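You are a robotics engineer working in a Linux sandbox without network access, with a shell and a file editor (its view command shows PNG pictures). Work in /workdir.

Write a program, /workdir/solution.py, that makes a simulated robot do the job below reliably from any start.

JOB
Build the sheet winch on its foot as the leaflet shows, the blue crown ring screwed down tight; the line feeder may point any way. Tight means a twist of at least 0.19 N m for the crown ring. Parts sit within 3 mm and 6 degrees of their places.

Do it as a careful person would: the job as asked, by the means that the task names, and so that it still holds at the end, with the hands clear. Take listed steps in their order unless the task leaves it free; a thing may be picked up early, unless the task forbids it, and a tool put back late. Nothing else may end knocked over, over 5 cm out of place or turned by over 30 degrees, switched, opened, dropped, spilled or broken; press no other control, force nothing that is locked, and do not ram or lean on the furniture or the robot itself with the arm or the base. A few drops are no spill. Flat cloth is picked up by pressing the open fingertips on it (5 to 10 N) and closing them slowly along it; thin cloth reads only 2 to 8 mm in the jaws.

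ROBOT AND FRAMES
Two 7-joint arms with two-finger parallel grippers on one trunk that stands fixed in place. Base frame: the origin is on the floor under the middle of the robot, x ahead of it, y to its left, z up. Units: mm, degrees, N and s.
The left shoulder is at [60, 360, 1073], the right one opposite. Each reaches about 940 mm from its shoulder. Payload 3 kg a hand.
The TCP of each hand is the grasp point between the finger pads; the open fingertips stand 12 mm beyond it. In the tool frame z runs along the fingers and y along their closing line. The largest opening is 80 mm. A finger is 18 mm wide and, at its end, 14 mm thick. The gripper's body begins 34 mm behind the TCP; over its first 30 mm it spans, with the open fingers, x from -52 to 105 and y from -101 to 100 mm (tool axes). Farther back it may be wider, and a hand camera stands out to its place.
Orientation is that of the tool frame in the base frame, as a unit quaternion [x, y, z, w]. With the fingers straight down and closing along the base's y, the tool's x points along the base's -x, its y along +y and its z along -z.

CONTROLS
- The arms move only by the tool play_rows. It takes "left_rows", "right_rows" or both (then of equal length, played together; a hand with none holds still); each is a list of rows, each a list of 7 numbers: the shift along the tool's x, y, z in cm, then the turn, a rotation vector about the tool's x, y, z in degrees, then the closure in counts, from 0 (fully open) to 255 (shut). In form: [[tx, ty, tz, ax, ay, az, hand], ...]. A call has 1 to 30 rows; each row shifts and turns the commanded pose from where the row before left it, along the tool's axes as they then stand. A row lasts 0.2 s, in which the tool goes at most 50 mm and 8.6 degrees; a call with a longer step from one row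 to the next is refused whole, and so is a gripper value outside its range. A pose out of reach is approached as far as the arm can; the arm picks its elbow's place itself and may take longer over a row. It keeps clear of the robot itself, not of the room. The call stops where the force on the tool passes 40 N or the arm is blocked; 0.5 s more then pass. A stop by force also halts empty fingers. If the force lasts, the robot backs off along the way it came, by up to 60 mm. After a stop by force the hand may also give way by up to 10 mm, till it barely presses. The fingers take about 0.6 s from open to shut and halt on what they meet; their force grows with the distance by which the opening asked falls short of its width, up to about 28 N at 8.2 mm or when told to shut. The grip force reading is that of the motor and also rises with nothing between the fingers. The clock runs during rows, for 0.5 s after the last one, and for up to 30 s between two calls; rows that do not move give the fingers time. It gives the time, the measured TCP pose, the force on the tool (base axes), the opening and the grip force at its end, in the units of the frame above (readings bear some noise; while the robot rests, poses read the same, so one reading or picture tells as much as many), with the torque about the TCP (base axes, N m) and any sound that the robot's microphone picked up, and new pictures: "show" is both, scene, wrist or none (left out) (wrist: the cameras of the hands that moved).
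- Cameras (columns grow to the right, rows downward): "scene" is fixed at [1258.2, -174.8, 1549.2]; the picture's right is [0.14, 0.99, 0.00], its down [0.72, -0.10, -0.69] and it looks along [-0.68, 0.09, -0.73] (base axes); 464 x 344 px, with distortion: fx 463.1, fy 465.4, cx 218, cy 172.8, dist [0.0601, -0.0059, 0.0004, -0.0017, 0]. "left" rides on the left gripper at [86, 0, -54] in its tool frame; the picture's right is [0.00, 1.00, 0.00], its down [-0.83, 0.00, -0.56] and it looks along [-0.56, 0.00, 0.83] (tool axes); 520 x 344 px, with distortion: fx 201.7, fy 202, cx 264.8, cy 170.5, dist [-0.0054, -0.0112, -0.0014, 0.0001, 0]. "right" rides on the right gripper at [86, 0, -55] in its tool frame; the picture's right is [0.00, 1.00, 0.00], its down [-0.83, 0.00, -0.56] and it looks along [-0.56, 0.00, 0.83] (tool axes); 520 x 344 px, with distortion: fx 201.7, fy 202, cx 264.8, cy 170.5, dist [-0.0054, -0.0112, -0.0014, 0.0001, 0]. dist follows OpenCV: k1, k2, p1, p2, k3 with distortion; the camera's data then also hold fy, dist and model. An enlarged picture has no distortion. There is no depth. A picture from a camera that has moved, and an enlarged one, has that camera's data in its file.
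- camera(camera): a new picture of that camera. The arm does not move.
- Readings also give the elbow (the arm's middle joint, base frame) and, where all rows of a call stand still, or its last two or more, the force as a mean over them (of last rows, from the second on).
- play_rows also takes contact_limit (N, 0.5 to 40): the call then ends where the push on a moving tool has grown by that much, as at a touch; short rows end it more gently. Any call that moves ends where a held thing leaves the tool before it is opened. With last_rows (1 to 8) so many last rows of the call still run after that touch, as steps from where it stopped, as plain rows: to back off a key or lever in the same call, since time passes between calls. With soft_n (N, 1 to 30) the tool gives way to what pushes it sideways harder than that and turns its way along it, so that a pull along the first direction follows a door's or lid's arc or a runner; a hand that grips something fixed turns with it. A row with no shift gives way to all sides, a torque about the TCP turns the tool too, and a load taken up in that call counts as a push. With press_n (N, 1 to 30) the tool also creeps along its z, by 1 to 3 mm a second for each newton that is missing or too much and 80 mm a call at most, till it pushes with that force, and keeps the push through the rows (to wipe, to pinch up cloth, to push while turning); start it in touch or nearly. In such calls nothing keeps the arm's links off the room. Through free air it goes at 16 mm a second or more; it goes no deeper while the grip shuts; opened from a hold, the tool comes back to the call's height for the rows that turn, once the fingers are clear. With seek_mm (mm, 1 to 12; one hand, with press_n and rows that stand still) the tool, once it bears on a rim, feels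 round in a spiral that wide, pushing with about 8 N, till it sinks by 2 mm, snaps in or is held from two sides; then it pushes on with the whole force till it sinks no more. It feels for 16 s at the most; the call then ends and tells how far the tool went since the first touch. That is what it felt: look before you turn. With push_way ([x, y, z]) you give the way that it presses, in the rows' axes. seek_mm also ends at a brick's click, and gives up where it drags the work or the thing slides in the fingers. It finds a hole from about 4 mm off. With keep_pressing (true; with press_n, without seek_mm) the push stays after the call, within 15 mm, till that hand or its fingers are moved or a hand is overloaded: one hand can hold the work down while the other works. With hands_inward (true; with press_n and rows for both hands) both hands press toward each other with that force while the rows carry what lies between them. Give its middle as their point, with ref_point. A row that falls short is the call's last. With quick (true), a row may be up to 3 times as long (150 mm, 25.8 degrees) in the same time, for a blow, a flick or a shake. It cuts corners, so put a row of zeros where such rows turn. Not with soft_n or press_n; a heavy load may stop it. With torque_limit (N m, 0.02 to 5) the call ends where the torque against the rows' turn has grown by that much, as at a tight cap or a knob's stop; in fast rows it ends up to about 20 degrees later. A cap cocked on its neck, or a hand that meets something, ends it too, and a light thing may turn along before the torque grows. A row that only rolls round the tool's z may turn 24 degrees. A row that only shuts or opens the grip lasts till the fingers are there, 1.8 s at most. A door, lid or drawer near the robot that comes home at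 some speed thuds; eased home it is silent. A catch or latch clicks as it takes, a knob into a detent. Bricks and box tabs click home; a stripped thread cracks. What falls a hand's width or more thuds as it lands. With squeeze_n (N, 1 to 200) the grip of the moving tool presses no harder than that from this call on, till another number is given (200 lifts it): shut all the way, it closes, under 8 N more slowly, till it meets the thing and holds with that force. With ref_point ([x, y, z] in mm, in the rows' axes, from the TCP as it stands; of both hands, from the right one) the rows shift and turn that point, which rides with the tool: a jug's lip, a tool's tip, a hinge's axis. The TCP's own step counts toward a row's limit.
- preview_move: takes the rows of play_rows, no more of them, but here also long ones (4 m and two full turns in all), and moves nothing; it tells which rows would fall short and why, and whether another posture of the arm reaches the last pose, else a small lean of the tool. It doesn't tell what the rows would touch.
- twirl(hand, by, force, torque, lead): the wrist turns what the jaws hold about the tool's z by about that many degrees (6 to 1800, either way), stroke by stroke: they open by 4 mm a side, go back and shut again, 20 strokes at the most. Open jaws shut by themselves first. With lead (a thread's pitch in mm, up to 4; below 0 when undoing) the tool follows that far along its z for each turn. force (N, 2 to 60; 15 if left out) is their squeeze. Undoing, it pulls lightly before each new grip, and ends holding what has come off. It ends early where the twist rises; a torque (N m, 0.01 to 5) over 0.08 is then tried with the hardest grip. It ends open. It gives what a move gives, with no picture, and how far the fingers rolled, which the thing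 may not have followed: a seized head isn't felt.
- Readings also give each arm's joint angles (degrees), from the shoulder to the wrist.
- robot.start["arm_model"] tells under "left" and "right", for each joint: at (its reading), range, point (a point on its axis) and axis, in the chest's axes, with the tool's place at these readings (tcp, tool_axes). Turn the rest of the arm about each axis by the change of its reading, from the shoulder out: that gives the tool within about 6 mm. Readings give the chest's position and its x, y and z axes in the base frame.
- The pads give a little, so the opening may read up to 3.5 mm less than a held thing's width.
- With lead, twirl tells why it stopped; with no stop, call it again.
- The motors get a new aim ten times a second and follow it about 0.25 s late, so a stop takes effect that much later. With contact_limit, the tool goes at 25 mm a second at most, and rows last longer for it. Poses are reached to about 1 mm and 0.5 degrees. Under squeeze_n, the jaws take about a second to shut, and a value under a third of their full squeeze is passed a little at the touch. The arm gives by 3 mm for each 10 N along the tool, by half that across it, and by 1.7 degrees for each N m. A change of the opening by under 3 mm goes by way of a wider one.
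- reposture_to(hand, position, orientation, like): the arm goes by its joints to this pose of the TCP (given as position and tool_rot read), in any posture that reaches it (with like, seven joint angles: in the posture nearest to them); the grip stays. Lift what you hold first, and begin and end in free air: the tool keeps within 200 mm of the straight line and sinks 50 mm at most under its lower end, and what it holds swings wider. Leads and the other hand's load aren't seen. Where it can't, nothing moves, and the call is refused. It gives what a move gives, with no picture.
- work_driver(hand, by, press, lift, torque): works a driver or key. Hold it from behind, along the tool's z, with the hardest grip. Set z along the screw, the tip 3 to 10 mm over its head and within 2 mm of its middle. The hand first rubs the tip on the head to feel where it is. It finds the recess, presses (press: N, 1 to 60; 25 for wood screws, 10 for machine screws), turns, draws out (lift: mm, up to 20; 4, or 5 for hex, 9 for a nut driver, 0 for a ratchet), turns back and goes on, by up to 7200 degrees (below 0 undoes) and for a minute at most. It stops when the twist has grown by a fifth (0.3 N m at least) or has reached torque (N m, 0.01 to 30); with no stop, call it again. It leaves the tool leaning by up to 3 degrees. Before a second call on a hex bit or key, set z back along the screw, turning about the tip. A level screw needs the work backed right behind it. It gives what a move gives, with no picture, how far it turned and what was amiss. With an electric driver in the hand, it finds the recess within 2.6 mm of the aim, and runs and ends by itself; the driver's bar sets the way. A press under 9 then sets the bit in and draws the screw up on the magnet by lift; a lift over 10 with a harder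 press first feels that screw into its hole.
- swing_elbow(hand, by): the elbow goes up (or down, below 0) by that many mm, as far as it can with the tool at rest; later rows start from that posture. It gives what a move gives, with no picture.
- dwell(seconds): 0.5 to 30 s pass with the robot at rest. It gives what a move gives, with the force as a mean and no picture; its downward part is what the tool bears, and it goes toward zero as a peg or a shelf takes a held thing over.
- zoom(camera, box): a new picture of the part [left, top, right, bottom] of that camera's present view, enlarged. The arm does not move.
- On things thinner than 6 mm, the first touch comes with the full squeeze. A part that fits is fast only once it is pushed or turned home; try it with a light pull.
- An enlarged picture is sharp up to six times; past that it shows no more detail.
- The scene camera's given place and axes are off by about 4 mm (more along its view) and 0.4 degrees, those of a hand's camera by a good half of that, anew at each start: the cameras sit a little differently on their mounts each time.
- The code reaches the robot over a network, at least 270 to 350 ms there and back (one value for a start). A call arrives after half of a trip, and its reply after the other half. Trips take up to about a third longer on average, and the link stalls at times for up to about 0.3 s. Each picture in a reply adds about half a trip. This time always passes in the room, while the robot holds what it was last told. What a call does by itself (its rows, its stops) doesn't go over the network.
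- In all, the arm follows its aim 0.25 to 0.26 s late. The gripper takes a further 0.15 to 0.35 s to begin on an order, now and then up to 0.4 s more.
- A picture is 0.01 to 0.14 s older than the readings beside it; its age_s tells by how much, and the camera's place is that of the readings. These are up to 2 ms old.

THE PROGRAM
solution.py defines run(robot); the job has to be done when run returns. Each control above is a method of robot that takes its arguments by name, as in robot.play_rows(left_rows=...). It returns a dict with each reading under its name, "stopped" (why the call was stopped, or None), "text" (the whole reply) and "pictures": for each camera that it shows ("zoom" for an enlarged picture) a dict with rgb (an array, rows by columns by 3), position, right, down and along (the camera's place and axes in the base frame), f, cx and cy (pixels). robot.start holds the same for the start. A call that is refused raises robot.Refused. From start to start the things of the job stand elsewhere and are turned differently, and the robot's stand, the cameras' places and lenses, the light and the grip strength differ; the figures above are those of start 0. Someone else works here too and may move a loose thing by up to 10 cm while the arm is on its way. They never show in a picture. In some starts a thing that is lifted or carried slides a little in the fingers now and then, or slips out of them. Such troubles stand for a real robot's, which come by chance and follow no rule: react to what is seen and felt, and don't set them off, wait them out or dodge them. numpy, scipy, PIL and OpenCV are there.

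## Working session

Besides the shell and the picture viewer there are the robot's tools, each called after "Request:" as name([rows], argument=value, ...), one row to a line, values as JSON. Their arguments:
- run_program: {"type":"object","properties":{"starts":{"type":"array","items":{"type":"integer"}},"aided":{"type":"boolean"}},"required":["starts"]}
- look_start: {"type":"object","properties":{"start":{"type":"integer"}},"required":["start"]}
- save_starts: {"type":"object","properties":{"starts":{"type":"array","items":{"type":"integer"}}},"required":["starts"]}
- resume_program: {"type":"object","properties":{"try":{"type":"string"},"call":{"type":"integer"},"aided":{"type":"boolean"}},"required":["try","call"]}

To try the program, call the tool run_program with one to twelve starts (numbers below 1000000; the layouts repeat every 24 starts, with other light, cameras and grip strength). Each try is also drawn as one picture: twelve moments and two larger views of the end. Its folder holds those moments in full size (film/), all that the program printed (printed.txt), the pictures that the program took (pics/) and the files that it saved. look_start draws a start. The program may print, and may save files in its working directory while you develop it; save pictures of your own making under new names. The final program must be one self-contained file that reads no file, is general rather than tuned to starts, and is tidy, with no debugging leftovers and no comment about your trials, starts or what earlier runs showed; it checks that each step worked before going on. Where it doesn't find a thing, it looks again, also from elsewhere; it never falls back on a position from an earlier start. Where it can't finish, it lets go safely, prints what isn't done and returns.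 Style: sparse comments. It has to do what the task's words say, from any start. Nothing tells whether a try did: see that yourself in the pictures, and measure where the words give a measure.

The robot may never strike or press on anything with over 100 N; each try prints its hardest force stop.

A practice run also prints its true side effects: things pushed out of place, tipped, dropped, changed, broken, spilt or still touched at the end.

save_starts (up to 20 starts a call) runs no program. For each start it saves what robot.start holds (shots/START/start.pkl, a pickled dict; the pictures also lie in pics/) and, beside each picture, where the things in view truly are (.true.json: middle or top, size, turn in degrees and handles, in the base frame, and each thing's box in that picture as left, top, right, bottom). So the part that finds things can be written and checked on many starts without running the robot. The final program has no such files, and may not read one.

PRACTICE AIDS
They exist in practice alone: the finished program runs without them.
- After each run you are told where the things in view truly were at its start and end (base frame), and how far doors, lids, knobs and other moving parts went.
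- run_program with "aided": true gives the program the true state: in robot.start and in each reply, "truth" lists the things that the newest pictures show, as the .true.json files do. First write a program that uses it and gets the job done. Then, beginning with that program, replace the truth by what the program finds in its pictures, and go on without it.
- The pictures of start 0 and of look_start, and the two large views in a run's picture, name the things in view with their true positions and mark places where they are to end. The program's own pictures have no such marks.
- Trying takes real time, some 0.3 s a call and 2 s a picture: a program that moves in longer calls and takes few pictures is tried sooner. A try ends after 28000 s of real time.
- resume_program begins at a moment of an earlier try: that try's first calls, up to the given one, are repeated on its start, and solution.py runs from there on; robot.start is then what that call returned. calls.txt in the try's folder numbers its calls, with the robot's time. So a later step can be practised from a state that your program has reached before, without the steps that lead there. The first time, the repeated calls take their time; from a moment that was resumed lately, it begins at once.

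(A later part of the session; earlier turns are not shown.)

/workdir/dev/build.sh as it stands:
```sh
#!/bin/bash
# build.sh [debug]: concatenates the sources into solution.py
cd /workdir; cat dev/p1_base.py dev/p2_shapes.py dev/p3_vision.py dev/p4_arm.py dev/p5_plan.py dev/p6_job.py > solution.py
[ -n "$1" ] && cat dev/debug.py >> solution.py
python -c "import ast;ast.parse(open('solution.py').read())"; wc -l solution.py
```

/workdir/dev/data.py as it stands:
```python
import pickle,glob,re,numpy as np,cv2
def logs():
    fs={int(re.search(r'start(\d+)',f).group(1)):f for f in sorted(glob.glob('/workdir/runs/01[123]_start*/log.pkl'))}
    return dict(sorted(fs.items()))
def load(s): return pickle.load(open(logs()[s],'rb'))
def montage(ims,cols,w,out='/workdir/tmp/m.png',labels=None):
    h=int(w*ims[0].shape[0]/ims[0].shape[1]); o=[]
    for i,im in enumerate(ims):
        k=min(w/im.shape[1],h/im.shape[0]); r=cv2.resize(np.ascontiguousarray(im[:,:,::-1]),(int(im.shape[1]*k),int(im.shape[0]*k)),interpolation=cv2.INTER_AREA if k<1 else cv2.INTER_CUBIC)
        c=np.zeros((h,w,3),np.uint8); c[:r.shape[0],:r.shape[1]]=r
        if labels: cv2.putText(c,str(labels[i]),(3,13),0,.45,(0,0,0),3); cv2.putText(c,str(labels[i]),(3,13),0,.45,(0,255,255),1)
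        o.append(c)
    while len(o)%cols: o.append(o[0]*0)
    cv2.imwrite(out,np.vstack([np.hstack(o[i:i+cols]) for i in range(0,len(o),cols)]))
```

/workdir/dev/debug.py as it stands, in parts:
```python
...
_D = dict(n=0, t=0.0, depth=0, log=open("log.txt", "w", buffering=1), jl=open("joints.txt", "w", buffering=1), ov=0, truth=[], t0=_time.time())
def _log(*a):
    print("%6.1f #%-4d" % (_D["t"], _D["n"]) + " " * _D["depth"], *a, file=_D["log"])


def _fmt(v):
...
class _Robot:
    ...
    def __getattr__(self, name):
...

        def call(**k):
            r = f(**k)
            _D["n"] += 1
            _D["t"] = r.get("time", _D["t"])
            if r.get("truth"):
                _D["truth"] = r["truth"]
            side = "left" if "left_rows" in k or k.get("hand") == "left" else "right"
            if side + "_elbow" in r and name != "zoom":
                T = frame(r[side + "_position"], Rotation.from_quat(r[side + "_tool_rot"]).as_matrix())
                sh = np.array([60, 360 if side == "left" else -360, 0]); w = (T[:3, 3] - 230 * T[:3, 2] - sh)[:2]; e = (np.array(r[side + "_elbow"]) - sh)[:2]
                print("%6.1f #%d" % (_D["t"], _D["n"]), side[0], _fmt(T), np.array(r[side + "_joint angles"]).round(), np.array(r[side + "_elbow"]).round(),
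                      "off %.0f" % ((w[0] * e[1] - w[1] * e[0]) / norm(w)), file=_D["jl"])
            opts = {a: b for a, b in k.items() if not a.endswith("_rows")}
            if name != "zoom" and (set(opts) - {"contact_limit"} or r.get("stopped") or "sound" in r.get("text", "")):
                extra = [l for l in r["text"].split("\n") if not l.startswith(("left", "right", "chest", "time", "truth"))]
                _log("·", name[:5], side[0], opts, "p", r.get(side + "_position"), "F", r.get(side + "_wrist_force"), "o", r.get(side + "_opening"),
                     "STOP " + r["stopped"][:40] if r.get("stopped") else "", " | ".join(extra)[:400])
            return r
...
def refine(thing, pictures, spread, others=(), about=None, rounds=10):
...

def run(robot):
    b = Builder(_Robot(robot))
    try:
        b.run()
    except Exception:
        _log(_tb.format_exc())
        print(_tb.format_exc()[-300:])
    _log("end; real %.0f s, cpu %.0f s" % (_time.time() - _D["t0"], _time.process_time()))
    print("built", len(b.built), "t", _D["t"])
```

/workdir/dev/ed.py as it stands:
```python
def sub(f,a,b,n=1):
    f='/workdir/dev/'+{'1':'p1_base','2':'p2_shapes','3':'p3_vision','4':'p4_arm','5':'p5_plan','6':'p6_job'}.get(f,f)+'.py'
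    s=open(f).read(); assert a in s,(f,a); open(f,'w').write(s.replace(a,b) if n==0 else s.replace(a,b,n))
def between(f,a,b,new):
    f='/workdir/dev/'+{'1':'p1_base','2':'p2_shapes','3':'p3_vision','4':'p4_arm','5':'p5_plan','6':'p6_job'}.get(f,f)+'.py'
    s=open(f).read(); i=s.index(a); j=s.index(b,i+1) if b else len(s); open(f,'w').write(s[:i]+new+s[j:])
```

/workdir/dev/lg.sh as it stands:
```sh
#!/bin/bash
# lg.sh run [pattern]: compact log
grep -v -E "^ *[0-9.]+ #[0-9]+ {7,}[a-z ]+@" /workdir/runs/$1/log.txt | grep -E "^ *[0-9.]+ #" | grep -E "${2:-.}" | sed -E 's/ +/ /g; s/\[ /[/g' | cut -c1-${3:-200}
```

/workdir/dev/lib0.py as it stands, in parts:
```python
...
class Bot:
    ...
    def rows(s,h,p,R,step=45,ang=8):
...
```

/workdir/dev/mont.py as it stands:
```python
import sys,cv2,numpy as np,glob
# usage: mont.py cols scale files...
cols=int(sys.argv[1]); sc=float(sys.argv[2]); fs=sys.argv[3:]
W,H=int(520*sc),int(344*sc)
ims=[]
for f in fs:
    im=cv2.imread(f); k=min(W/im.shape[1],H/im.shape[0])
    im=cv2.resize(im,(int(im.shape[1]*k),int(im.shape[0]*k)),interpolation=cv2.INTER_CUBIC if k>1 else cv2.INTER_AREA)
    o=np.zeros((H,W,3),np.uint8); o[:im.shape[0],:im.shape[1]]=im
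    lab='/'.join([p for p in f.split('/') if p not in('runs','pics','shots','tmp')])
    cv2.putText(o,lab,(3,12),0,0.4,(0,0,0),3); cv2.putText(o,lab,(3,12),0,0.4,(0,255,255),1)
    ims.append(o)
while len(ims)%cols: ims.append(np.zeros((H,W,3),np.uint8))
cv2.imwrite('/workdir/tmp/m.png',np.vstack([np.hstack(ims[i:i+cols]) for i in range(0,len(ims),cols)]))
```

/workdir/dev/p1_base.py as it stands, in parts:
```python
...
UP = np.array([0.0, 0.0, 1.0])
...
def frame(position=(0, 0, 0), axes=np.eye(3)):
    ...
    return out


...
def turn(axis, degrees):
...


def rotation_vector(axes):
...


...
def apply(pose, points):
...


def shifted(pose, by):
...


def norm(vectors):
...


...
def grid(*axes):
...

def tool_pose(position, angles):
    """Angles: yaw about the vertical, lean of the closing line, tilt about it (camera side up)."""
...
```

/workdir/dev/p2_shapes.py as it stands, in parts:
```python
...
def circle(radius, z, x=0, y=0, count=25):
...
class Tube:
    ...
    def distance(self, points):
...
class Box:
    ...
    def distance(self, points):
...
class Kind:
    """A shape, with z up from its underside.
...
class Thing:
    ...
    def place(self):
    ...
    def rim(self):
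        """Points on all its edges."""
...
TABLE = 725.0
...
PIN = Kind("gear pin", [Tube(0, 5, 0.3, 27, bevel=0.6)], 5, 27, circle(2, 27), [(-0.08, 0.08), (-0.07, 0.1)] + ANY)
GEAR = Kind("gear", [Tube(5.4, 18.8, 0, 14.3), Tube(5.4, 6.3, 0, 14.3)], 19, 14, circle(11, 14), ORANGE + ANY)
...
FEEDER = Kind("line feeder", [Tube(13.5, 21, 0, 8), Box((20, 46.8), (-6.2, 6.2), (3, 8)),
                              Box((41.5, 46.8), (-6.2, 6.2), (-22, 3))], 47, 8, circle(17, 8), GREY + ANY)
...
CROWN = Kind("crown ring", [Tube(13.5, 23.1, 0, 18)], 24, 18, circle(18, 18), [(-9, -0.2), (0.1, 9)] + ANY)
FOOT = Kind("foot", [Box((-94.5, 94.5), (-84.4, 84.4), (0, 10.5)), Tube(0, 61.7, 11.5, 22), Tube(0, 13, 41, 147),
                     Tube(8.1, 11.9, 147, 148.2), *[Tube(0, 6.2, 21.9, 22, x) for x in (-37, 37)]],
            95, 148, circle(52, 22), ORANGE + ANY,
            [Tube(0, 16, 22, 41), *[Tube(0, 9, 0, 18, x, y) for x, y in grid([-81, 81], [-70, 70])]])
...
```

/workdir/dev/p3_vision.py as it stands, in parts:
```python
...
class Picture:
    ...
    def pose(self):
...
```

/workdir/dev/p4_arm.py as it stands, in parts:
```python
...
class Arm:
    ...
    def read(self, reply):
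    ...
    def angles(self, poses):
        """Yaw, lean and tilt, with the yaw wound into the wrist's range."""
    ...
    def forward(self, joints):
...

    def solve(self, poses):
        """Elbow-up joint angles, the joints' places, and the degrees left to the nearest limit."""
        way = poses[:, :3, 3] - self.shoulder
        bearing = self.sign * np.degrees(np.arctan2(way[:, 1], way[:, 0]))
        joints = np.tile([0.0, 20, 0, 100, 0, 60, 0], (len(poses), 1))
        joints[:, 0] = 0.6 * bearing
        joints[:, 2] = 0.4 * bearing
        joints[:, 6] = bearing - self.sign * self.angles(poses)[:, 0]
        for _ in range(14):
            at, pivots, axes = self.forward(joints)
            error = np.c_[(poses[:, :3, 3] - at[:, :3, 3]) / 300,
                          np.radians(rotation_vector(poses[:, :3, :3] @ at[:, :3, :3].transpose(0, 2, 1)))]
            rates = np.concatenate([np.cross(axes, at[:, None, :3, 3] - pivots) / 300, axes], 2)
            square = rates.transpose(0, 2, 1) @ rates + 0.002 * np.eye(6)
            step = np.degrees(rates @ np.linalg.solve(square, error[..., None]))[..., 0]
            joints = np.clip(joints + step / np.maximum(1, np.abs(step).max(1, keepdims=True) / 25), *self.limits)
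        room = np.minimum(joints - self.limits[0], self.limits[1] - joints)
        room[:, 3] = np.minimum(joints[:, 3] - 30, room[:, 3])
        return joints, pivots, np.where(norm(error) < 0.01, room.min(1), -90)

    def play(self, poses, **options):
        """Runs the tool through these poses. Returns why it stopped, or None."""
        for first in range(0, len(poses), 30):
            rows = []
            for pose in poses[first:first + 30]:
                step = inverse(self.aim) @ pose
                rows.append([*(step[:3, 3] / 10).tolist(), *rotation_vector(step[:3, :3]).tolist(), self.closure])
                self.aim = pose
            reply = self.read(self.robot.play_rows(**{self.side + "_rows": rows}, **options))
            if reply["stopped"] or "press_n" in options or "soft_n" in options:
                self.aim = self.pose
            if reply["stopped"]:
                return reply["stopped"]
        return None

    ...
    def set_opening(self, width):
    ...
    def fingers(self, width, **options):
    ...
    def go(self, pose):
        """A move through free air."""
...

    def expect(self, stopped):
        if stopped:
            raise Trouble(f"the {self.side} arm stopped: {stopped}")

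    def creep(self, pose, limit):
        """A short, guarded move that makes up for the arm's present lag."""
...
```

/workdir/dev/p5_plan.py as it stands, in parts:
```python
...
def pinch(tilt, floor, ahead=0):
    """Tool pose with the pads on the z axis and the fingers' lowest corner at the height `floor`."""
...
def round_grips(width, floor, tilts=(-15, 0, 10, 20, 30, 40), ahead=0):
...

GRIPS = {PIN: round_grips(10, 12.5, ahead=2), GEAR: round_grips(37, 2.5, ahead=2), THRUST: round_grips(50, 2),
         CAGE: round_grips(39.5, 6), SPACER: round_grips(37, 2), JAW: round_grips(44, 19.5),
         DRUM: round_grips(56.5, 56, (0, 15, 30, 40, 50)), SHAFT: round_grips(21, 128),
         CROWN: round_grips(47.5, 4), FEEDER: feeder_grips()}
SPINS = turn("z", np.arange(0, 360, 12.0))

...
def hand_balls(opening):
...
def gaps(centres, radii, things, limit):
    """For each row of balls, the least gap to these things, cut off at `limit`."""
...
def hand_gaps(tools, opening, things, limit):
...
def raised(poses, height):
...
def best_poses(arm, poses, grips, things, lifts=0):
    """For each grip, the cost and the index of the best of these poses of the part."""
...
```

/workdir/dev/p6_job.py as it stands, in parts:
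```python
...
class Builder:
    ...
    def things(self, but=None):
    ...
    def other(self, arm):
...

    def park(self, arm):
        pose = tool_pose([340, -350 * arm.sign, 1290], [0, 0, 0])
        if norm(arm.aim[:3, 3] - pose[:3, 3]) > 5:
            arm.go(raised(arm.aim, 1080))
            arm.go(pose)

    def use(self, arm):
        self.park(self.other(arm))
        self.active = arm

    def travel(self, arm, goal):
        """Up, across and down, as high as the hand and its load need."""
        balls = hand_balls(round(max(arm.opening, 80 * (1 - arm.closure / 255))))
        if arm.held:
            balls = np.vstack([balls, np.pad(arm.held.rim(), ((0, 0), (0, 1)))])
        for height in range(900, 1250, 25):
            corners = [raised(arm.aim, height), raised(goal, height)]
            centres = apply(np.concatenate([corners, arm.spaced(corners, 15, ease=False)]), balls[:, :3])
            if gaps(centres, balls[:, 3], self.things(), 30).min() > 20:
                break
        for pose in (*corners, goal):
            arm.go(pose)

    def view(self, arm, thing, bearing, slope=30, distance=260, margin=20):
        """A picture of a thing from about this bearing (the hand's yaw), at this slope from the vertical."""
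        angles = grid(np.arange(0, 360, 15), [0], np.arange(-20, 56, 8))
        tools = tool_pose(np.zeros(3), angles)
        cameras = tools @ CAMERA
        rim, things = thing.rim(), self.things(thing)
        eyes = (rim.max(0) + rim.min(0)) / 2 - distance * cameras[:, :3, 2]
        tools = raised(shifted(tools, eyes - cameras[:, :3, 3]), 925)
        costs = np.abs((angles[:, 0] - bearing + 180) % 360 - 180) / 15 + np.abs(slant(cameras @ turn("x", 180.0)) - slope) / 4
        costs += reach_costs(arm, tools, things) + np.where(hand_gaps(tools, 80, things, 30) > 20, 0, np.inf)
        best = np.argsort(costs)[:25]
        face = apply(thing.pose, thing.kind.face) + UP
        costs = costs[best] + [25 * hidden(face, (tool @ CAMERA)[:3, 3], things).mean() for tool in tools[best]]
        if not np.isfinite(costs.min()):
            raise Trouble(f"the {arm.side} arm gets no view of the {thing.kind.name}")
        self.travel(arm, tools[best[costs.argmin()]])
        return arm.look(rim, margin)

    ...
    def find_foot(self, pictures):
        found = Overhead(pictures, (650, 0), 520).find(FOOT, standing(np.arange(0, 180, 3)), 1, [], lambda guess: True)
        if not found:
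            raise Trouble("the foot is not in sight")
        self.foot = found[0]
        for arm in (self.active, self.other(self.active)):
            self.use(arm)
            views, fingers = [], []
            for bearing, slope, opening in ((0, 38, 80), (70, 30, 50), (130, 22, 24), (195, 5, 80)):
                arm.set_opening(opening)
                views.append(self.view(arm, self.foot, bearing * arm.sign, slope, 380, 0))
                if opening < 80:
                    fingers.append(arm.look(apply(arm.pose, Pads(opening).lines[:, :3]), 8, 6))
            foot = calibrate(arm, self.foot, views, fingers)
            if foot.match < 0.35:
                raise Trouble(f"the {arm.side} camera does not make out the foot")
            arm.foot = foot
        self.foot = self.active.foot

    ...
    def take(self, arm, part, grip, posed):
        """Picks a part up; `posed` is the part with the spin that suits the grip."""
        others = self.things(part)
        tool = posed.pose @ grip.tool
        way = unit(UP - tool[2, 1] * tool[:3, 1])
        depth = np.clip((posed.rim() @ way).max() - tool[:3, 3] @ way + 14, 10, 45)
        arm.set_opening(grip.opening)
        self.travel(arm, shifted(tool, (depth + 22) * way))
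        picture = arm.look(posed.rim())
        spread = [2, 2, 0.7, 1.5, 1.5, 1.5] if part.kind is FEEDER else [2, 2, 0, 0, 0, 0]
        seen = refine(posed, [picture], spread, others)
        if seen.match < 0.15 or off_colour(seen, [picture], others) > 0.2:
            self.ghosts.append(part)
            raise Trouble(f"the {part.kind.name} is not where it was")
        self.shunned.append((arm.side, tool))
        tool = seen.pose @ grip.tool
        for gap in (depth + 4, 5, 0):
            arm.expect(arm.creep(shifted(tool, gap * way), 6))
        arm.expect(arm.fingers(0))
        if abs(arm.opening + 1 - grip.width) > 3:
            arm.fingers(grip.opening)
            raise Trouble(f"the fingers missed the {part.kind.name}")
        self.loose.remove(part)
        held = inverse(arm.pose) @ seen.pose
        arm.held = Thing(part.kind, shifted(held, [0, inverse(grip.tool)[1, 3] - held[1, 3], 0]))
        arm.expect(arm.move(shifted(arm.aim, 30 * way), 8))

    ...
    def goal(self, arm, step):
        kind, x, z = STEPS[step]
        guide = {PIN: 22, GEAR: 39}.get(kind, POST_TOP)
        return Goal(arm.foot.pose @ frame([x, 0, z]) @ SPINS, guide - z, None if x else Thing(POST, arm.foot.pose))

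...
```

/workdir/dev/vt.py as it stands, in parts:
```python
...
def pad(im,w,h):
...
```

```bash
cd /workdir && dev/lg.sh 018_start2 . 170 | tail -14 | head -10; for r in 018_start4 018_start2; do for s in r l; do grep -E "^ *[0-9.]+ #[0-9]+ $s " runs/$r/joints.txt | awk '{printf "%s ", $NF}' | fold -w 220; echo; done; done
```

```text
 251.7 #113 > fit 3
 251.7 #113 > carry gear@[448.3 64.8 725. ] tilt0 m0.60, function
 251.7 #113 > take right, gear@[448.3 64.8 725. ] tilt0 m0.60, grip(w37), gear@[448.3 64.8 725. ] tilt0 m0.00
 257.5 #116 ~ ov011 gear@[449. 65.1 725. ] tilt0 m0.34 moved [0.7 0.3 0. ]
 259.6 #117 creep to [446.8 62.7 757.3] err [-1.9 0.1 0.6] [0. -0.2 0.1] lag [-0.1 -0.5 -5.4] F [-0.5 0.1 -0.1]
 261.1 #118 creep to [446.8 62.7 745.9] err [-0.5 -0.6 2.4] [0. -0.2 -0. ] lag [-0.6 -1.1 -3. ] F [0.3 0.9 0.7]
 262.5 #119 creep to [446.8 62.7 740.9] err [0.9 0.7 -0.9] [0. -0.2 -0. ] lag [0.3 -0.5 -3.9] F [0.7 -0.7 -0.1]
 264.6 #120 fingers 0 -> 37.3 [447.5 63.2 739.7][-132. 0. 10.] F [0. 0. 0.]
 266.3 #121 > put right, Goal
 266.3 #121 !! put Trouble('the gear cannot reach its place as it is held')
-2 -41 -38 79 64 72 69 34 47 73 73 69 72 72 73 47 111 120 126 123 123 123 125 117 95 70 -179 63 119 134 132 137 137 132 84 79 98 105 103 102 102 103 94 86 70 -178 97 108 110 109 111 111 113 112 136 140 136 137 142 141 14
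4 115 100 -239 -124 -105 -95 -93 -88 -87 -106 -117 -208 -211 -217 -213 -215 -215 -210 -69 -4 
-7 6 2 43 -18 3 25 7 -103 79 122 123 128 132 129 126 55 87 97 104 104 98 98 101 90 75 55 -13 76 87 88 86 86 86 83 71 46 49 55 51 52 52 48 44 38 13 36 37 41 37 37 37 10 40 41 41 40 41 45 40 37 31 -4 17 22 23 25 25 23 -9 2
6 24 31 28 29 29 30 27 24 12 33 34 37 34 34 34 8 23 24 25 25 30 32 26 24 23 15 35 34 34 34 34 36 14 24 25 22 24 26 26 26 21 21 26 23 24 23 24 24 21 22 25 29 27 34 56 56 49 41 83 108 76 -244 -241 -187 -128 -220 -245 -247 
-244 -243 -240 -240 -245 -238 -231 -237 -234 -232 -236 -236 -233 -209 -134 -134 -137 -137 -137 -139 -102 -193 -198 -200 -206 -215 -218 -212 -234 -218 -168 
-2 -39 -39 75 -68 -135 -131 -188 -160 -161 -155 -154 -154 -154 -164 -161 -169 -175 -171 -171 -170 -171 -168 -164 -177 -156 -168 -165 -165 -166 -166 -164 -154 -94 -97 -80 -79 -75 -80 -82 -80 -156 -120 -118 -118 -116 -113 
-113 -121 -117 -168 -173 -173 -173 -173 -169 -166 -208 -209 -205 -207 -202 -200 -200 -203 -202 -102 -230 -234 -234 -232 -233 -233 -235 
10 2 46 -14 3 29 8 -101 
```

```bash
cd /workdir && cat > dev/t25.py <<'EOF'
exec(open('/workdir/dev/vt.py').read())
for f in ('p4_arm','p5_plan','p6_job'): exec(compile(open('/workdir/dev/%s.py'%f).read(),f,'exec'))
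np.set_printoptions(precision=1,linewidth=220)
foot=Thing(FOOT,frame([0,0,TABLE])); post=Thing(Kind('p',[FOOT.solids[2],FOOT.bulk[0]],20,150),foot.pose)
sp=np.arange(0,91,6.)
print('spin      ',sp)
for kind,w,floor,z in ((GEAR,37,2.5,22),(PIN,10,12.5,12)):
  for ahead in (0,2,4):
    for tilt in (10,20,30):
      for extra in (10,):
        g=pinch(tilt,floor,ahead); tools=foot.pose@frame([37,0,z])@turn('z',sp)@g
        print(kind.name[-4:],ahead,tilt,extra,hand_gaps(tools,w+extra,[post],30))
EOF
python dev/t25.py
```

```text
spin       [ 0.  6. 12. 18. 24. 30. 36. 42. 48. 54. 60. 66. 72. 78. 84. 90.]
gear 0 10 10 [-20.  -17.1 -13.3  -9.5  -5.9  -2.5   0.8   2.3  -0.5  -3.5  -6.7 -10.2 -12.  -14.9 -17.5 -19.6]
gear 0 20 10 [-18.  -16.2 -13.   -9.5  -5.9  -2.5   0.8   2.2  -0.5  -3.6  -6.7 -10.2 -11.6 -12.1 -12.7 -14.5]
gear 0 30 10 [-16.9 -16.2 -16.  -15.2 -11.4  -8.5  -4.9  -1.4  -0.4  -3.4  -6.6  -9.4 -10.3 -11.4 -11.6 -13.6]
gear 2 10 10 [-18.  -16.3 -13.   -9.5  -5.9  -2.5   0.8   3.8   1.5  -1.5  -4.7  -8.2 -11.1 -13.2 -16.1 -18.6]
gear 2 20 10 [-18.7 -16.4 -12.7  -9.5  -5.9  -2.5   0.8   3.8   1.3  -1.7  -4.9  -8.4 -11.6 -11.8 -12.1 -14. ]
gear 2 30 10 [-18.6 -17.7 -17.4 -15.6 -11.8  -8.5  -5.2  -1.8   1.3  -1.7  -4.9  -8.4  -9.4 -11.4 -11.6 -12.8]
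gear 4 10 10 [-20.  -17.  -13.3  -9.5  -5.9  -2.5   0.8   3.8   3.5   0.4  -2.7  -6.2  -9.9 -11.4 -14.5 -17.3]
gear 4 20 10 [-19.4 -17.1 -13.2  -9.5  -5.9  -2.4   0.8   3.8   3.2   0.2  -3.   -6.5 -10.1 -11.6 -12.1 -12.9]
gear 4 30 10 [-20.4 -18.7 -18.8 -15.4 -11.9  -8.4  -5.2  -2.1   1.    0.   -3.2  -6.7  -9.4 -10.4 -11.4 -11.6]
 pin 0 10 10 [-20.  -17.1 -13.3  -9.5  -5.9  -2.5   0.8   2.6   0.3  -2.8  -5.9  -9.  -12.  -14.9 -17.5 -19.6]
 pin 0 20 10 [-18.  -16.2 -13.   -9.5  -5.9  -2.5   0.8   2.5   0.5  -1.2  -2.6  -3.5  -3.9  -6.4  -9.7 -13.1]
 pin 0 30 10 [-16.9 -16.2 -16.  -15.2 -11.4  -8.5  -4.9  -1.4   0.7  -1.1  -2.5  -3.4  -3.9  -3.7  -4.3  -7.2]
 pin 2 10 10 [-18.  -16.3 -13.   -9.5  -5.9  -2.5   0.8   3.8   2.3  -0.8  -3.9  -7.  -10.1 -13.2 -16.1 -18.6]
 pin 2 20 10 [-18.7 -16.4 -12.7  -9.5  -5.9  -2.5   0.8   3.8   2.3   0.5  -1.1  -2.4  -3.2  -4.6  -8.  -11.4]
 pin 2 30 10 [-18.6 -17.7 -17.4 -15.6 -11.8  -8.5  -5.2  -1.8   1.5   0.5  -1.1  -2.4  -3.2  -3.5  -3.3  -5.8]
 pin 4 10 10 [-20.  -17.  -13.3  -9.5  -5.9  -2.5   0.8   3.8   4.2   1.2  -2.   -5.1  -8.3 -11.4 -14.5 -17.3]
 pin 4 20 10 [-19.4 -17.1 -13.2  -9.5  -5.9  -2.4   0.8   3.8   4.1   2.2   0.4  -1.1  -2.3  -3.   -6.2  -9.7]
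 pin 4 30 10 [-20.4 -18.7 -18.8 -15.4 -11.9  -8.4  -5.2  -2.1   1.    2.    0.3  -1.2  -2.4  -3.   -3.2  -4.3]
```

```bash
cd /workdir
python - <<'EOF'
import sys; sys.path.insert(0,'/workdir/dev')
from ed import *
between('4','    def solve(self, poses):','    def play(','''    def solve(self, poses):
        """Joint angles with the elbow straight up, the joints' places, and the degrees left to the nearest limit."""
        way = poses[:, :3, 3] - 220 * poses[:, :3, 2] - self.shoulder
        joints = np.tile([0.0, 20, 0, 100, 0, 60, 0], (len(poses), 1))
        joints[:, 0] = self.sign * np.degrees(np.arctan2(way[:, 1], way[:, 0]))
        joints[:, 6] = joints[:, 0] - self.sign * self.angles(poses)[:, 0]
        for _ in range(14):
            at, pivots, axes = self.forward(joints)
            error = np.c_[(poses[:, :3, 3] - at[:, :3, 3]) / 300,
                          np.radians(rotation_vector(poses[:, :3, :3] @ at[:, :3, :3].transpose(0, 2, 1)))]
            rates = np.concatenate([np.cross(axes, at[:, None, :3, 3] - pivots) / 300, axes], 2)
            rates[:, 2] = 0
            square = rates.transpose(0, 2, 1) @ rates + 0.002 * np.eye(6)
            step = np.degrees(rates @ np.linalg.solve(square, error[..., None]))[..., 0]
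            joints = np.clip(joints + step / np.maximum(1, np.abs(step).max(1, keepdims=True) / 25), *self.limits)
        room = np.minimum(joints - self.limits[0], self.limits[1] - joints)
        room[:, 3] = np.minimum(joints[:, 3] - 30, room[:, 3])
        return joints, pivots, np.where(norm(error) < 0.01, room.min(1), -90)

''')
sub('4','''    def expect(self, stopped):''','''    def swing(self, pose, joints):
        """A long move through free air. It goes by the joints, since the elbow wanders in long rows."""
        if np.abs(joints - self.joints).max() > 15:
            orientation = Rotation.from_matrix(pose[:3, :3]).as_quat().tolist()
            try:
                reply = self.read(self.robot.reposture_to(hand=self.side, position=(pose[:3, 3] - self.bias).tolist(),
                                                          orientation=orientation, like=joints.tolist()))
                self.aim = self.pose if reply["stopped"] else pose
                self.expect(reply["stopped"])
            except self.robot.Refused:
                pass
        self.go(pose)

    def expect(self, stopped):''')
between('6','    def park(self, arm):','    def view(','''    def park(self, arm):
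        pose = tool_pose([360, -350 * arm.sign, 1290], [0, 0, 0])
        if norm(arm.aim[:3, 3] - pose[:3, 3]) > 10:
            self.travel(arm, pose)

    def use(self, arm):
        self.park(self.other(arm))
        self.active = arm

    def travel(self, arm, goal):
        """Up, across and down, as high as the hand and its load need."""
        balls = hand_balls(round(max(arm.opening, 80 * (1 - arm.closure / 255))))
        if arm.held:
            balls = np.vstack([balls, np.pad(arm.held.rim(), ((0, 0), (0, 1)))])
        routes = []
        for height in range(900, 1250, 25):
            corners = raised(np.array([arm.aim, goal]), height)
            joints, _, room = arm.solve(corners)
            first = joints[0] + arm.joints - arm.solve(arm.aim[None])[0][0]
            centres = apply(arm.forward(np.linspace(first, joints[1], 50))[0], balls[:, :3])
            gap = min(gaps(centres, balls[:, 3], self.things(), 25).min(), centres[..., 2].min() - TABLE - 40)
            routes.append((gap - 100 * (room.min() < 0), corners, joints[1]))
            if routes[-1][0] >= 25:
                break
        _, corners, joints = max(routes, key=lambda route: route[0])
        arm.go(corners[0])
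        arm.swing(corners[1], joints)
        arm.go(goal)

''')
sub('6','''                if opening < 80:
''','''                if opening < 80:
                    arm.fingers(opening)
''')
sub('6','''@ SPINS, guide - z,''','''@ (FINE_SPINS if x else SPINS), guide - z,''')
sub('5','''SPINS = turn("z", np.arange(0, 360, 12.0))''','''FINE_SPINS = turn("z", np.arange(0, 360, 3.0))
SPINS = FINE_SPINS[::4]''')
sub('5','12.5, ahead=2), GEAR: round_grips(37, 2.5, ahead=2)','12.5, ahead=4), GEAR: round_grips(37, 2.5, ahead=4)')
sub('6','''        arm.set_opening(grip.opening)
        self.travel(arm, shifted(tool, (depth + 22) * way))''','''        arm.fingers(grip.opening)
        self.travel(arm, shifted(tool, (depth + 22) * way))''')
sub('debug','''        def call(**k):
            r = f(**k)''','''        def call(**k):
            try:
                r = f(**k)
            except self.Refused as e:
                _log("REFUSED", name, str(e)[:300])
                raise''')
sub('debug','if name != "zoom" and (set(opts)','if name != "zoom" and (name != "reposture_to" and set(opts)')
sub('debug','side[0], _fmt(T)','side[0], name[0], _fmt(T)')
EOF
bash dev/build.sh debug; python dev/t16.py 2 4 10 17
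```

```text
1312 solution.py
2 pin r2+13 t10|pin r8+12 t10|gea r1+13 t10|gea r1+12 t10|rin r1+10 t10 d65|cag r1+10 t10 d53|spa r1+9 t10 d35|cag r1+9 t10 d21|dru l6+2 t50|jaw r4+1 t20|fee l2+7 t0|sha r1+7 t10|rin r3+1 t-15 17s
4 pin r1+13 t10|pin r1+12 t10|gea r1+13 t10|gea r1+12 t10|rin r2+10 t10 d65|cag r1+10 t10 d53|spa r1+9 t10 d35|cag r1+9 t10 d21|dru l6+2 t50|jaw r3+1 t-15|fee l4+6 t-20|sha r1+7 t10|rin r5+1 t30 15s
10 pin r2+12 t10|pin l1+13 t10|gea r1+12 t10|gea l1+13 t10|rin l4+11 t20 d63|cag l2+11 t10 d53|spa l7+11 t40|cag l1+10 t10 d21|dru r6+3 t50|jaw r3+1 t-15|fee r2+7 t0|sha r1+8 t10|rin r1+1 t0 13s
17 pin l9+12 t20|pin l6+11 t20|gea r1+13 t10|gea r1+12 t10|rin l2+10 t10 d65|cag r1+10 t10 d53|spa r2+9 t10 d35|cag r1+9 t10 d21|dru l5+2 t50|tailing jaw NONE[0, 0]@[854. -38.]|fee r12+3 t-20|sha r1+7 t10|rin r5+1 t30 14s
```

```bash
cd /workdir && cp dev/debug.py dev/debug_base.py && python - <<'EOF'
import sys; sys.path.insert(0,'/workdir/dev')
from ed import *
sub('debug','''def run(robot):''','''def _tighten(self):
    crown = self.built[-1]
    grip = GRIPS[CROWN][1]
    z = 145
    for k in range(7):
        options = [(*best_poses(arm, arm.foot.pose @ frame([0, 0, z]) @ SPINS, [grip], self.things(crown)), arm) for arm in self.arms]
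        _, (best,), arm = min(options, key=lambda option: option[0][0])
        self.use(arm)
        tool = arm.foot.pose @ frame([0, 0, z]) @ SPINS[best] @ grip.tool
        arm.fingers(grip.opening)
        self.travel(arm, shifted(tool, 35 * UP))
        for gap in (20, 5, 0):
            arm.expect(arm.creep(shifted(tool, gap * UP), 6))
        reply = arm.read(self.robot.twirl(hand=arm.side, by=360, force=15, torque=0.3, lead=1.5))
        _log(reply["text"]); _log({k: v for k, v in reply.items() if not k.startswith(("left", "right", "chest", "text", "truth"))})
        arm.aim = arm.pose
        arm.set_opening(70)
        arm.go(shifted(arm.aim, 40 * UP))
        part = Thing(CROWN, arm.foot.pose @ frame([0, 0, z - 1]))
        seen = refine(part, [self.view(arm, part, 0, 45, 220)], [0.2, 0.2, 2, 0, 0, 0], self.things(crown))
        z = seen.place[2] - TABLE
        _log("crown z", z, [t for t in _D["truth"] if t["name"] == "crown ring"])
        if k and abs(z - last) < 0.3:
            break
        last = z


Builder.tighten = _tighten


def run(robot):''')
EOF
bash dev/build.sh debug
```

```text
1342 solution.py
```

Request:
run_program(starts=[4,2,3], aided=true)

```text
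start 4: the program ran to its end; ended at 807 s after 382 calls; force stops 0; side effects: none; picture: runs/019_start4/film.png
truly, at the start (base frame, mm): gear pin middle [408.0, 48.0, 738.0], turned 178.0 degrees; winch gear middle [329.0, 90.0, 732.0], turned -40.0 degrees; roller cage middle [427.0, -29.0, 736.0], turned -172.0 degrees; gear pin middle [481.0, -12.0, 738.0], turned 117.0 degrees; winch gear middle [436.0, -125.0, 732.0], turned -100.0 degrees; roller cage middle [457.0, 174.0, 736.0], turned 97.0 degrees; thrust ring middle [543.0, 208.0, 729.0], turned 177.0 degrees; bearing spacer middle [467.0, 51.0, 730.0], turned 119.0 degrees; winch drum middle [812.0, 133.0, 765.0], turned -19.0 degrees; tailing jaw middle [791.0, -123.0, 739.0], turned 4.0 degrees; line feeder middle [643.0, 215.0, 730.0], turned -89.0 degrees; drive shaft middle [614.0, -109.0, 799.0], turned 0.0 degrees; crown ring middle [828.0, -22.0, 734.0], turned 11.0 degrees; leaflet middle [676.0, 367.0, 858.0], turned -2.0 degrees; winch parts block middle [604.0, -109.0, 748.0], turned 0.0 degrees
truly, at the end (base frame, mm): gear pin middle [647.0, 51.0, 751.0], turned 20.0 degrees; roller cage middle [611.0, 50.0, 817.0], turned -172.0 degrees; gear pin middle [573.0, 50.0, 751.0], turned 173.0 degrees; winch gear middle [647.0, 51.0, 754.0], turned 174.0 degrees; roller cage middle [611.0, 50.0, 785.0], turned 98.0 degrees; thrust ring middle [610.0, 50.0, 770.0], turned 176.0 degrees; bearing spacer middle [610.0, 50.0, 801.0], turned 120.0 degrees; winch drum middle [612.0, 50.0, 789.0], turned -18.0 degrees; tailing jaw middle [610.0, 50.0, 842.0], turned 4.0 degrees; line feeder middle [601.0, 41.0, 849.0], turned -132.0 degrees; drive shaft middle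 [611.0, 50.0, 817.0], turned 12.0 degrees; crown ring middle [610.0, 50.0, 875.0], turned 13.0 degrees
built 13 t 806.7

start 2: the program ran to its end; ended at 389 s after 200 calls; force stops 0; side effects: none; picture: runs/019_start2/film.png
truly, at the start (base frame, mm): gear pin middle [729.0, -44.0, 738.0], turned -132.0 degrees; winch gear middle [448.0, 65.0, 732.0], turned 173.0 degrees; roller cage middle [365.0, -25.0, 736.0], turned -167.0 degrees; gear pin middle [595.0, -69.0, 738.0], turned 73.0 degrees; winch gear middle [404.0, 235.0, 732.0], turned 92.0 degrees; roller cage middle [444.0, -23.0, 736.0], turned -59.0 degrees; thrust ring middle [488.0, 183.0, 729.0], turned -139.0 degrees; bearing spacer middle [322.0, 229.0, 730.0], turned 58.0 degrees; winch drum middle [797.0, 138.0, 765.0], turned -55.0 degrees; tailing jaw middle [828.0, -31.0, 739.0], turned -29.0 degrees; line feeder middle [339.0, -107.0, 730.0], turned -79.0 degrees; drive shaft middle [620.0, -110.0, 799.0], turned 0.0 degrees; crown ring middle [847.0, -132.0, 734.0], turned 78.0 degrees; leaflet middle [658.0, 374.0, 858.0], turned -1.0 degrees; winch parts block middle [610.0, -110.0, 748.0], turned 0.0 degrees
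truly, at the end (base frame, mm): gear pin middle [573.0, 50.0, 750.0], turned -145.0 degrees; winch gear middle [573.0, 51.0, 754.0], turned -93.0 degrees; roller cage middle [394.0, 28.0, 736.0], turned -167.0 degrees; gear pin middle [647.0, 50.0, 751.0], turned 38.0 degrees; winch gear middle [647.0, 51.0, 754.0], turned 32.0 degrees; roller cage middle [610.0, 50.0, 785.0], turned -59.0 degrees; thrust ring middle [610.0, 50.0, 770.0], turned -141.0 degrees; bearing spacer middle [610.0, 50.0, 801.0], turned 59.0 degrees; winch drum middle [797.0, 138.0, 765.0], turned -55.0 degrees; tailing jaw middle [828.0, -31.0, 739.0], turned -29.0 degrees; line feeder middle [339.0, -107.0, 730.0], turned -79.0 degrees; drive shaft middle [620.0, -110.0, 799.0], turned 0.0 degrees; crown ring middle [847.0, -132.0, 734.0], turned 78.0 degrees; winch parts block middle [610.0, -110.0, 748.0], turned 0.0 degrees

    self.take(arm, part, grip, posed)
    ~~~~~~~~~^^^^^^^^^^^^^^^^^^^^^^^^
  File "solution.py", line 1229, in g
    r = f(self, *a, **k)
  File "solution.py", line 1005, in take
    raise Trouble(f"the {part.kind.name} is not where it was")
<run_path>.Trouble: the roller cage is not where it was

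built 7 t 388.5

start 3: the program ran to its end; ended at 166 s after 81 calls; force stops 0; side effects: none; picture: runs/019_start3/film.png
truly, at the start (base frame, mm): gear pin middle [649.0, 140.0, 738.0], turned -52.0 degrees; winch gear middle [340.0, -150.0, 732.0], turned -172.0 degrees; roller cage middle [536.0, 200.0, 736.0], turned 167.0 degrees; gear pin middle [781.0, -131.0, 738.0], turned -35.0 degrees; winch gear middle [424.0, 170.0, 732.0], turned 172.0 degrees; roller cage middle [398.0, -72.0, 736.0], turned 2.0 degrees; thrust ring middle [370.0, 22.0, 729.0], turned -16.0 degrees; bearing spacer middle [463.0, -25.0, 730.0], turned 64.0 degrees; winch drum middle [805.0, 143.0, 765.0], turned -114.0 degrees; tailing jaw middle [804.0, -11.0, 739.0], turned -10.0 degrees; line feeder middle [440.0, 96.0, 730.0], turned -85.0 degrees; drive shaft middle [633.0, -128.0, 799.0], turned 9.0 degrees; crown ring middle [860.0, -132.0, 734.0], turned 110.0 degrees; leaflet middle [620.0, 351.0, 858.0], turned 3.0 degrees; winch parts block middle [623.0, -130.0, 748.0], turned 9.0 degrees
truly, at the end (base frame, mm): gear pin middle [648.0, 168.0, 730.0], turned 1.0 degrees; winch gear middle [340.0, -150.0, 732.0], turned -172.0 degrees; roller cage middle [536.0, 200.0, 736.0], turned 167.0 degrees; gear pin middle [573.0, 50.0, 750.0], turned -100.0 degrees; winch gear middle [424.0, 170.0, 732.0], turned 172.0 degrees; roller cage middle [398.0, -72.0, 736.0], turned 2.0 degrees; thrust ring middle [370.0, 22.0, 729.0], turned -16.0 degrees; bearing spacer middle [463.0, -25.0, 730.0], turned 64.0 degrees; winch drum middle [805.0, 143.0, 765.0], turned -114.0 degrees; tailing jaw middle [804.0, -11.0, 739.0], turned -10.0 degrees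; line feeder middle [440.0, 96.0, 730.0], turned -85.0 degrees; drive shaft middle [633.0, -128.0, 799.0], turned 9.0 degrees; crown ring middle [860.0, -132.0, 734.0], turned 110.0 degrees; leaflet middle [620.0, 351.0, 858.0], turned 3.0 degrees; winch parts block middle [623.0, -130.0, 748.0], turned 9.0 degrees; pump housing middle [985.0, 2.0, 753.0], turned 0.0 degrees
t(self.move(pose))
    ~~~~~~~~~~~^^^^^^^^^^^^^^^^^
  File "solution.py", line 670, in expect
    raise Trouble(f"the {self.side} arm stopped: {stopped}")
<run_path>.Trouble: the left arm stopped: stopped in row 6 (left hand): the held thing left the tool; the commanded pose is now the measured one

built 1 t 166.3
```

```bash
cd /workdir && grep -E "twirl|crown z|rolled|twist|REFUSED|end;" runs/019_start4/log.txt | sed -E 's/ +/ /g' | cut -c1-420 | grep -v "^ [0-9.]* #[0-9]* twirl" | head -24; echo; dev/lg.sh 019_start3 . 150 | tail -16 | head -11; for r in 019_start4; do for s in r l; do grep -E "^ *[0-9.]+ #[0-9]+ $s " runs/$r/joints.txt | awk '{printf "%s ", $NF}' | fold -w 220; echo; done; done; sed -n 30,48p runs/019_start4/joints.txt
```

```text
 656.2 #337 · twirl l {'hand': 'left', 'by': 360, 'force': 15, 'torque': 0.3, 'lead': 1.5} p [610.0, 50.2, 885.1] F [0.5, -0.3, 0.0] o 71.2 fingers rolled: 360.0 | strokes: 3
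fingers rolled: 360.0
 656.2 #337 {'stopped': None, 'time': 656.2, 'fingers rolled': 360.0, 'strokes': 3, 'pictures': {}}
 663.4 #340 crown z 143.7943762444968 [{'name': 'crown ring', 'centre': [610.0, 50.0, 878.0], 'size': [48.0, 48.0, 18.0], 'yaw': 10.0, 'tilt': 0, 'foot_top_z': [869.0, 887.0]}]
 694.0 #347 · twirl l {'hand': 'left', 'by': 360, 'force': 15, 'torque': 0.3, 'lead': 1.5} p [610.1, 50.1, 883.4] F [-0.1, 1.1, -0.2] o 71.0 fingers rolled: 360.0 | strokes: 3
fingers rolled: 360.0
 694.0 #347 {'stopped': None, 'time': 694.0, 'fingers rolled': 360.0, 'strokes': 3, 'pictures': {}}
 701.3 #350 crown z 143.32211738480794 [{'name': 'crown ring', 'centre': [610.0, 50.0, 876.0], 'size': [48.0, 48.0, 18.0], 'yaw': 9.0, 'tilt': 0, 'foot_top_z': [867.0, 885.0]}]
 741.1 #357 · twirl l {'hand': 'left', 'by': 360, 'force': 15, 'torque': 0.3, 'lead': 1.5} p [609.8, 49.8, 882.4] F [0.0, -0.1, 0.0] o 71.3 STOP the twist at the wrist rose to the torqu fingers rolled: 319.0 | strokes: 4 | stopped: the twist at the wrist rose to the torque asked for
fingers rolled: 319.0
stopped: the twist at the wrist rose to the torque asked for
 741.1 #357 {'stopped': 'the twist at the wrist rose to the torque asked for', 'time': 741.1, 'fingers rolled': 319.0, 'strokes': 4, 'pictures': {}}
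 747.4 #360 crown z 141.37571776912603 [{'name': 'crown ring', 'centre': [610.0, 50.0, 875.0], 'size': [48.0, 48.0, 18.0], 'yaw': 14.0, 'tilt': 0, 'foot_top_z': [866.0, 884.0]}]
 771.3 #367 · twirl l {'hand': 'left', 'by': 360, 'force': 15, 'torque': 0.3, 'lead': 1.5} p [610.2, 50.1, 883.0] F [0.0, -0.3, -1.0] o 72.6 STOP the twist at the wrist rose to the torqu fingers rolled: 17.0 | strokes: 2 | stopped: the twist at the wrist rose to the torque asked for
fingers rolled: 17.0
stopped: the twist at the wrist rose to the torque asked for
 771.3 #367 {'stopped': 'the twist at the wrist rose to the torque asked for', 'time': 771.3, 'fingers rolled': 17.0, 'strokes': 2, 'pictures': {}}
 774.8 #370 crown z 141.06228451433776 [{'name': 'crown ring', 'centre': [610.0, 50.0, 875.0], 'size': [48.0, 48.0, 18.0], 'yaw': 10.0, 'tilt': 0, 'foot_top_z': [866.0, 884.0]}]
 798.6 #377 · twirl l {'hand': 'left', 'by': 360, 'force': 15, 'torque': 0.3, 'lead': 1.5} p [608.9, 50.3, 880.9] F [-0.2, -1.3, -0.7] o 72.3 STOP the twist at the wrist rose to the torqu fingers rolled: 1.0 | strokes: 2 | stopped: the twist at the wrist rose to the torque asked for
fingers rolled: 1.0
stopped: the twist at the wrist rose to the torque asked for
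 798.6 #377 {'stopped': 'the twist at the wrist rose to the torque asked for', 'time': 798.6, 'fingers rolled': 1.0, 'strokes': 2, 'pictures': {}}
 803.6 #381 crown z 141.25311607066885 [{'name': 'crown ring', 'centre': [610.0, 50.0, 875.0], 'size': [48.0, 48.0, 18.0], 'yaw': 13.0, 'tilt': 0, 'foot_top_z': [866.0, 884.0]}]
 806.7 #382 end; real 1183 s, cpu 73 s

 143.4 #70 > fit 1
 143.4 #70 > carry gear pin@[648.9 140.7 725. ] tilt0 m0.45, function
 149.2 #71 > take left, gear pin@[648.9 140.7 725. ] tilt0 m0.45, grip(w10), gear pin@[648.9 140.7 725. ] tilt0 m0.00
 150.9 #72 fingers 20 -> 20.0 [359.9 349.8 1290. ][0. 0. -0.] F [-0.2 -0.1 0. ]
 155.7 #75 ~ ov004 gear pin@[648.9 140.6 725. ] tilt0 m0.49 moved [-0.1 -0.1 0. ]
 157.8 #76 creep to [649.5 146.7 770. ] err [-0.1 -0.3 -0.2] [-0.2 -0.2 -0.1] lag [-0.3 -0.2 -0.5] F [-0.2 0.1 0.5]
 159.2 #77 creep to [649.5 146.7 756.9] err [-0.1 0.8 0.7] [0.2 0.1 0.3] lag [-0.3 0.7 0.2] F [0.2 0.3 0.1]
 160.4 #78 creep to [649.5 146.7 751.9] err [-0.2 -0.4 -0.4] [0.2 -0.1 -0.3] lag [-0.5 0.3 -0.3] F [1. 0.3 -0.3]
 162.0 #79 fingers 0 -> 8.6 [649.4 146.3 751.5][84. 0. 20.] F [0.2 0. -0.2]
 163.6 #80 > put left, Goal
 166.3 #81 · play_ l {} p [649.0, 146.1, 925.0] F [0.1, 0.4, -0.5] o 0.1 STOP stopped in row 6 (left hand): the held t stopped in row 6 (left hand): t
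-3 -12 2 -1 -1 -1 -10 -10 -7 -7 -6 -5 -5 -3 -2 -3 -5 -9 -7 -8 -9 -10 -11 -11 -11 -15 -17 -8 -7 -8 -9 -8 -4 -1 -1 -7 -9 0 1 -0 0 3 3 1 2 -2 -2 1 -6 -7 -5 -5 -5 -5 -3 -7 -13 -16 -13 -16 -19 -18 -20 -18 5 6 -6 -11 -8 -8 -7 
-6 -9 -3 2 -3 -5 -2 -3 -3 -7 -1 -2 -2 -8 -9 -12 -9 -9 -9 -7 -4 -3 -1 -3 -0 -6 -6 -5 -7 4 4 -5 -8 -7 -10 -6 -5 -8 -5 -2 -3 -3 1 -3 -3 -1 -6 4 4 2 -0 -1 -2 -3 -2 -3 -2 -1 -1 0 -2 0 0 -0 -1 -4 -4 -1 -3 -2 -2 1 1 -0 -3 -0 1 
0 -1 -0 -0 -2 -2 1 2 3 -5 -7 -6 -5 -2 -2 -2 -3 -8 -6 -5 -6 -9 -6 -6 -6 -3 -1 -1 -7 -6 -5 -6 -6 -6 -7 -4 -9 -8 -11 -9 -11 -11 -12 -3 1 
0 0 14 1 -3 -3 -0 -0 5 -2 -2 -22 -28 -26 -25 -22 -22 -25 -29 -24 -27 -26 -25 -29 -29 -28 -24 -2 0 3 8 0 0 -9 -5 -6 -2 -1 -8 -4 -4 6 5 5 5 5 7 9 0 0 -2 2 -3 -3 -1 -1 -1 -1 -6 -5 -9 -7 -4 -4 -2 5 -0 -4 1 4 3 3 2 83 75 6 6 
4 5 2 6 6 79 75 0 0 -1 -2 -1 -5 -2 54 44 6 6 -4 -1 0 2 -2 10 8 5 3 3 2 1 1 3 10 9 8 6 -0 
 124.4 #59 r p [568.1  47.5 787.7][-141.   -0.   10.] [  37.   39.    2.  110.   -4.   21. -177.] [ 272. -200. 1268.] off -8
 126.2 #61 r p [568.4  46.7 782.4][-141.    0.   18.] [  36.   40.    2.  115.   -5.    8. -177.] [ 273. -202. 1263.] off -9
 127.4 #62 r p [568.9  47.  775.8][-141.    0.   17.] [  35.   41.    3.  114.   -5.    8. -177.] [ 274. -203. 1259.] off -10
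 128.8 #63 r p [568.3  48.1 770.9][-141.    1.   17.] [  35.   41.    3.  114.   -5.    8. -177.] [ 278. -201. 1259.] off -11
 136.3 #64 r p [568.6  46.1 761.6][-141.    0.   17.] [  35.   42.    2.  114.   -7.    7. -176.] [ 282. -197. 1251.] off -11
 137.7 #65 r p [568.7  46.  761.6][-141.    0.   17.] [  35.   42.    2.  114.   -7.    7. -176.] [ 282. -197. 1251.] off -11
 139.3 #66 r p [568.8  45.7 801.9][-141.    0.   17.] [  34.   37.    4.  116.   -7.   10. -175.] [ 267. -215. 1275.] off -15
 141.7 #67 r p [568.4  45.9 925.1][-141.    0.   17.] [  32.   22.    7.  118.   -5.   23. -177.] [ 222. -253. 1336.] off -17
 144.2 #68 r r [627.4  82.9 925.8][-150.   -0.  -12.] [  35.   48.    4.   65.   -1.   79. -172.] [ 294. -190. 1225.] off -8
 147.5 #70 r p [627.3  82.7 925.5][-150.   -0.  -12.] [  35.   48.    4.   65.   -1.   79. -172.] [ 294. -190. 1225.] off -7
 150.6 #71 r r [402.9  47.8 900.3][-156.    0.   10.] [  46.   10.    4.  137.  -12.   24. -144.] [ 151. -257. 1369.] off -8
 152.5 #72 r p [402.6  48.  789.2][-156.    0.   10.] [  51.   27.   -2.  135.  -18.   10. -138.] [ 200. -196. 1317.] off -9
 154.8 #74 r p [403.9  45.2 769.6][-156.    0.   10.] [  51.   30.   -3.  134.  -19.    8. -136.] [ 207. -187. 1307.] off -8
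 156.4 #75 r p [402.3  47.5 755.5][-156.    0.   10.] [  52.   32.   -4.  133.  -20.    7. -136.] [ 209. -177. 1299.] off -4
 157.7 #76 r p [403.   45.5 751.7][-156.   -0.   11.] [  53.   33.   -5.  133.  -20.    6. -135.] [ 209. -171. 1293.] off -1
 159.3 #77 r p [402.9  45.5 751.8][-156.   -0.   11.] [  53.   33.   -5.  133.  -20.    6. -135.] [ 209. -171. 1293.] off -1
 160.9 #78 r p [402.5  45.7 781.7][-156.   -0.   11.] [  52.   28.   -3.  135.  -20.    9. -136.] [ 201. -191. 1314.] off -7
 163.2 #79 r p [402.8  45.8 925.1][-156.   -0.   10.] [  45.    7.    6.  137.  -12.   27. -144.] [ 141. -270. 1378.] off -9
 167.3 #80 r r [650.2  54.4 925.9][48. -0. 11.] [ 36.  47.  -1.  67.  -1.  76. -12.] [ 293. -192. 1229.] off 0
```

```bash
cd /workdir
cp dev/debug_base.py dev/debug.py
cat > dev/t26.py <<'EOF'
exec(open('/workdir/dev/vt.py').read())
from scipy.spatial import ConvexHull
G=grid(np.arange(-22,48,.5),np.arange(-22,22.1,.5),np.arange(-23,9,.5)); ins=G[FEEDER.distance(G)<0]; com=ins.mean(0); print('com',com)
P=np.vstack([circle(21,z,count=73) for z in(0,8)]+[grid([41.5,46.8],[-6.2,6.2],[-22,8])]); H=ConvexHull(P); seen=[]
for s,e in zip(H.simplices,H.equations):
    h=-(e[:3]@com+e[3]); q=com+h*e[:3]; T=P[s]; w=np.linalg.lstsq(np.vstack([T.T,np.ones(3)]),np.r_[q,1],rcond=None)[0]
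    if w.min()>-1e-6 and not any(norm(e[:3]-n)<.05 for n in seen): seen.append(e[:3]); print('down',e[:3],'h',round(h,1),'origin height',round(-e[3],1))
EOF
python dev/t26.py; python dev/mont.py 4 0.75 runs/019_start4/ov0{02,05,08,11,14,17,20,26,29,34,37,40}.jpg
```

```text
com [12.94  0.    1.96]
down [-0.33  0.   -0.94] h 13.1 origin height 7.0
down [ 1. -0. -0.] h 33.9 origin height 46.8
down [0.32 0.95 0.  ] h 16.8 origin height 21.0
down [ 0.32 -0.95  0.  ] h 16.8 origin height 21.0
down [-1.    0.04 -0.  ] h 33.9 origin height 21.0
down [-1.   -0.04 -0.  ] h 33.9 origin height 21.0
down [0. 0. 1.] h 6.0 origin height 8.0
```

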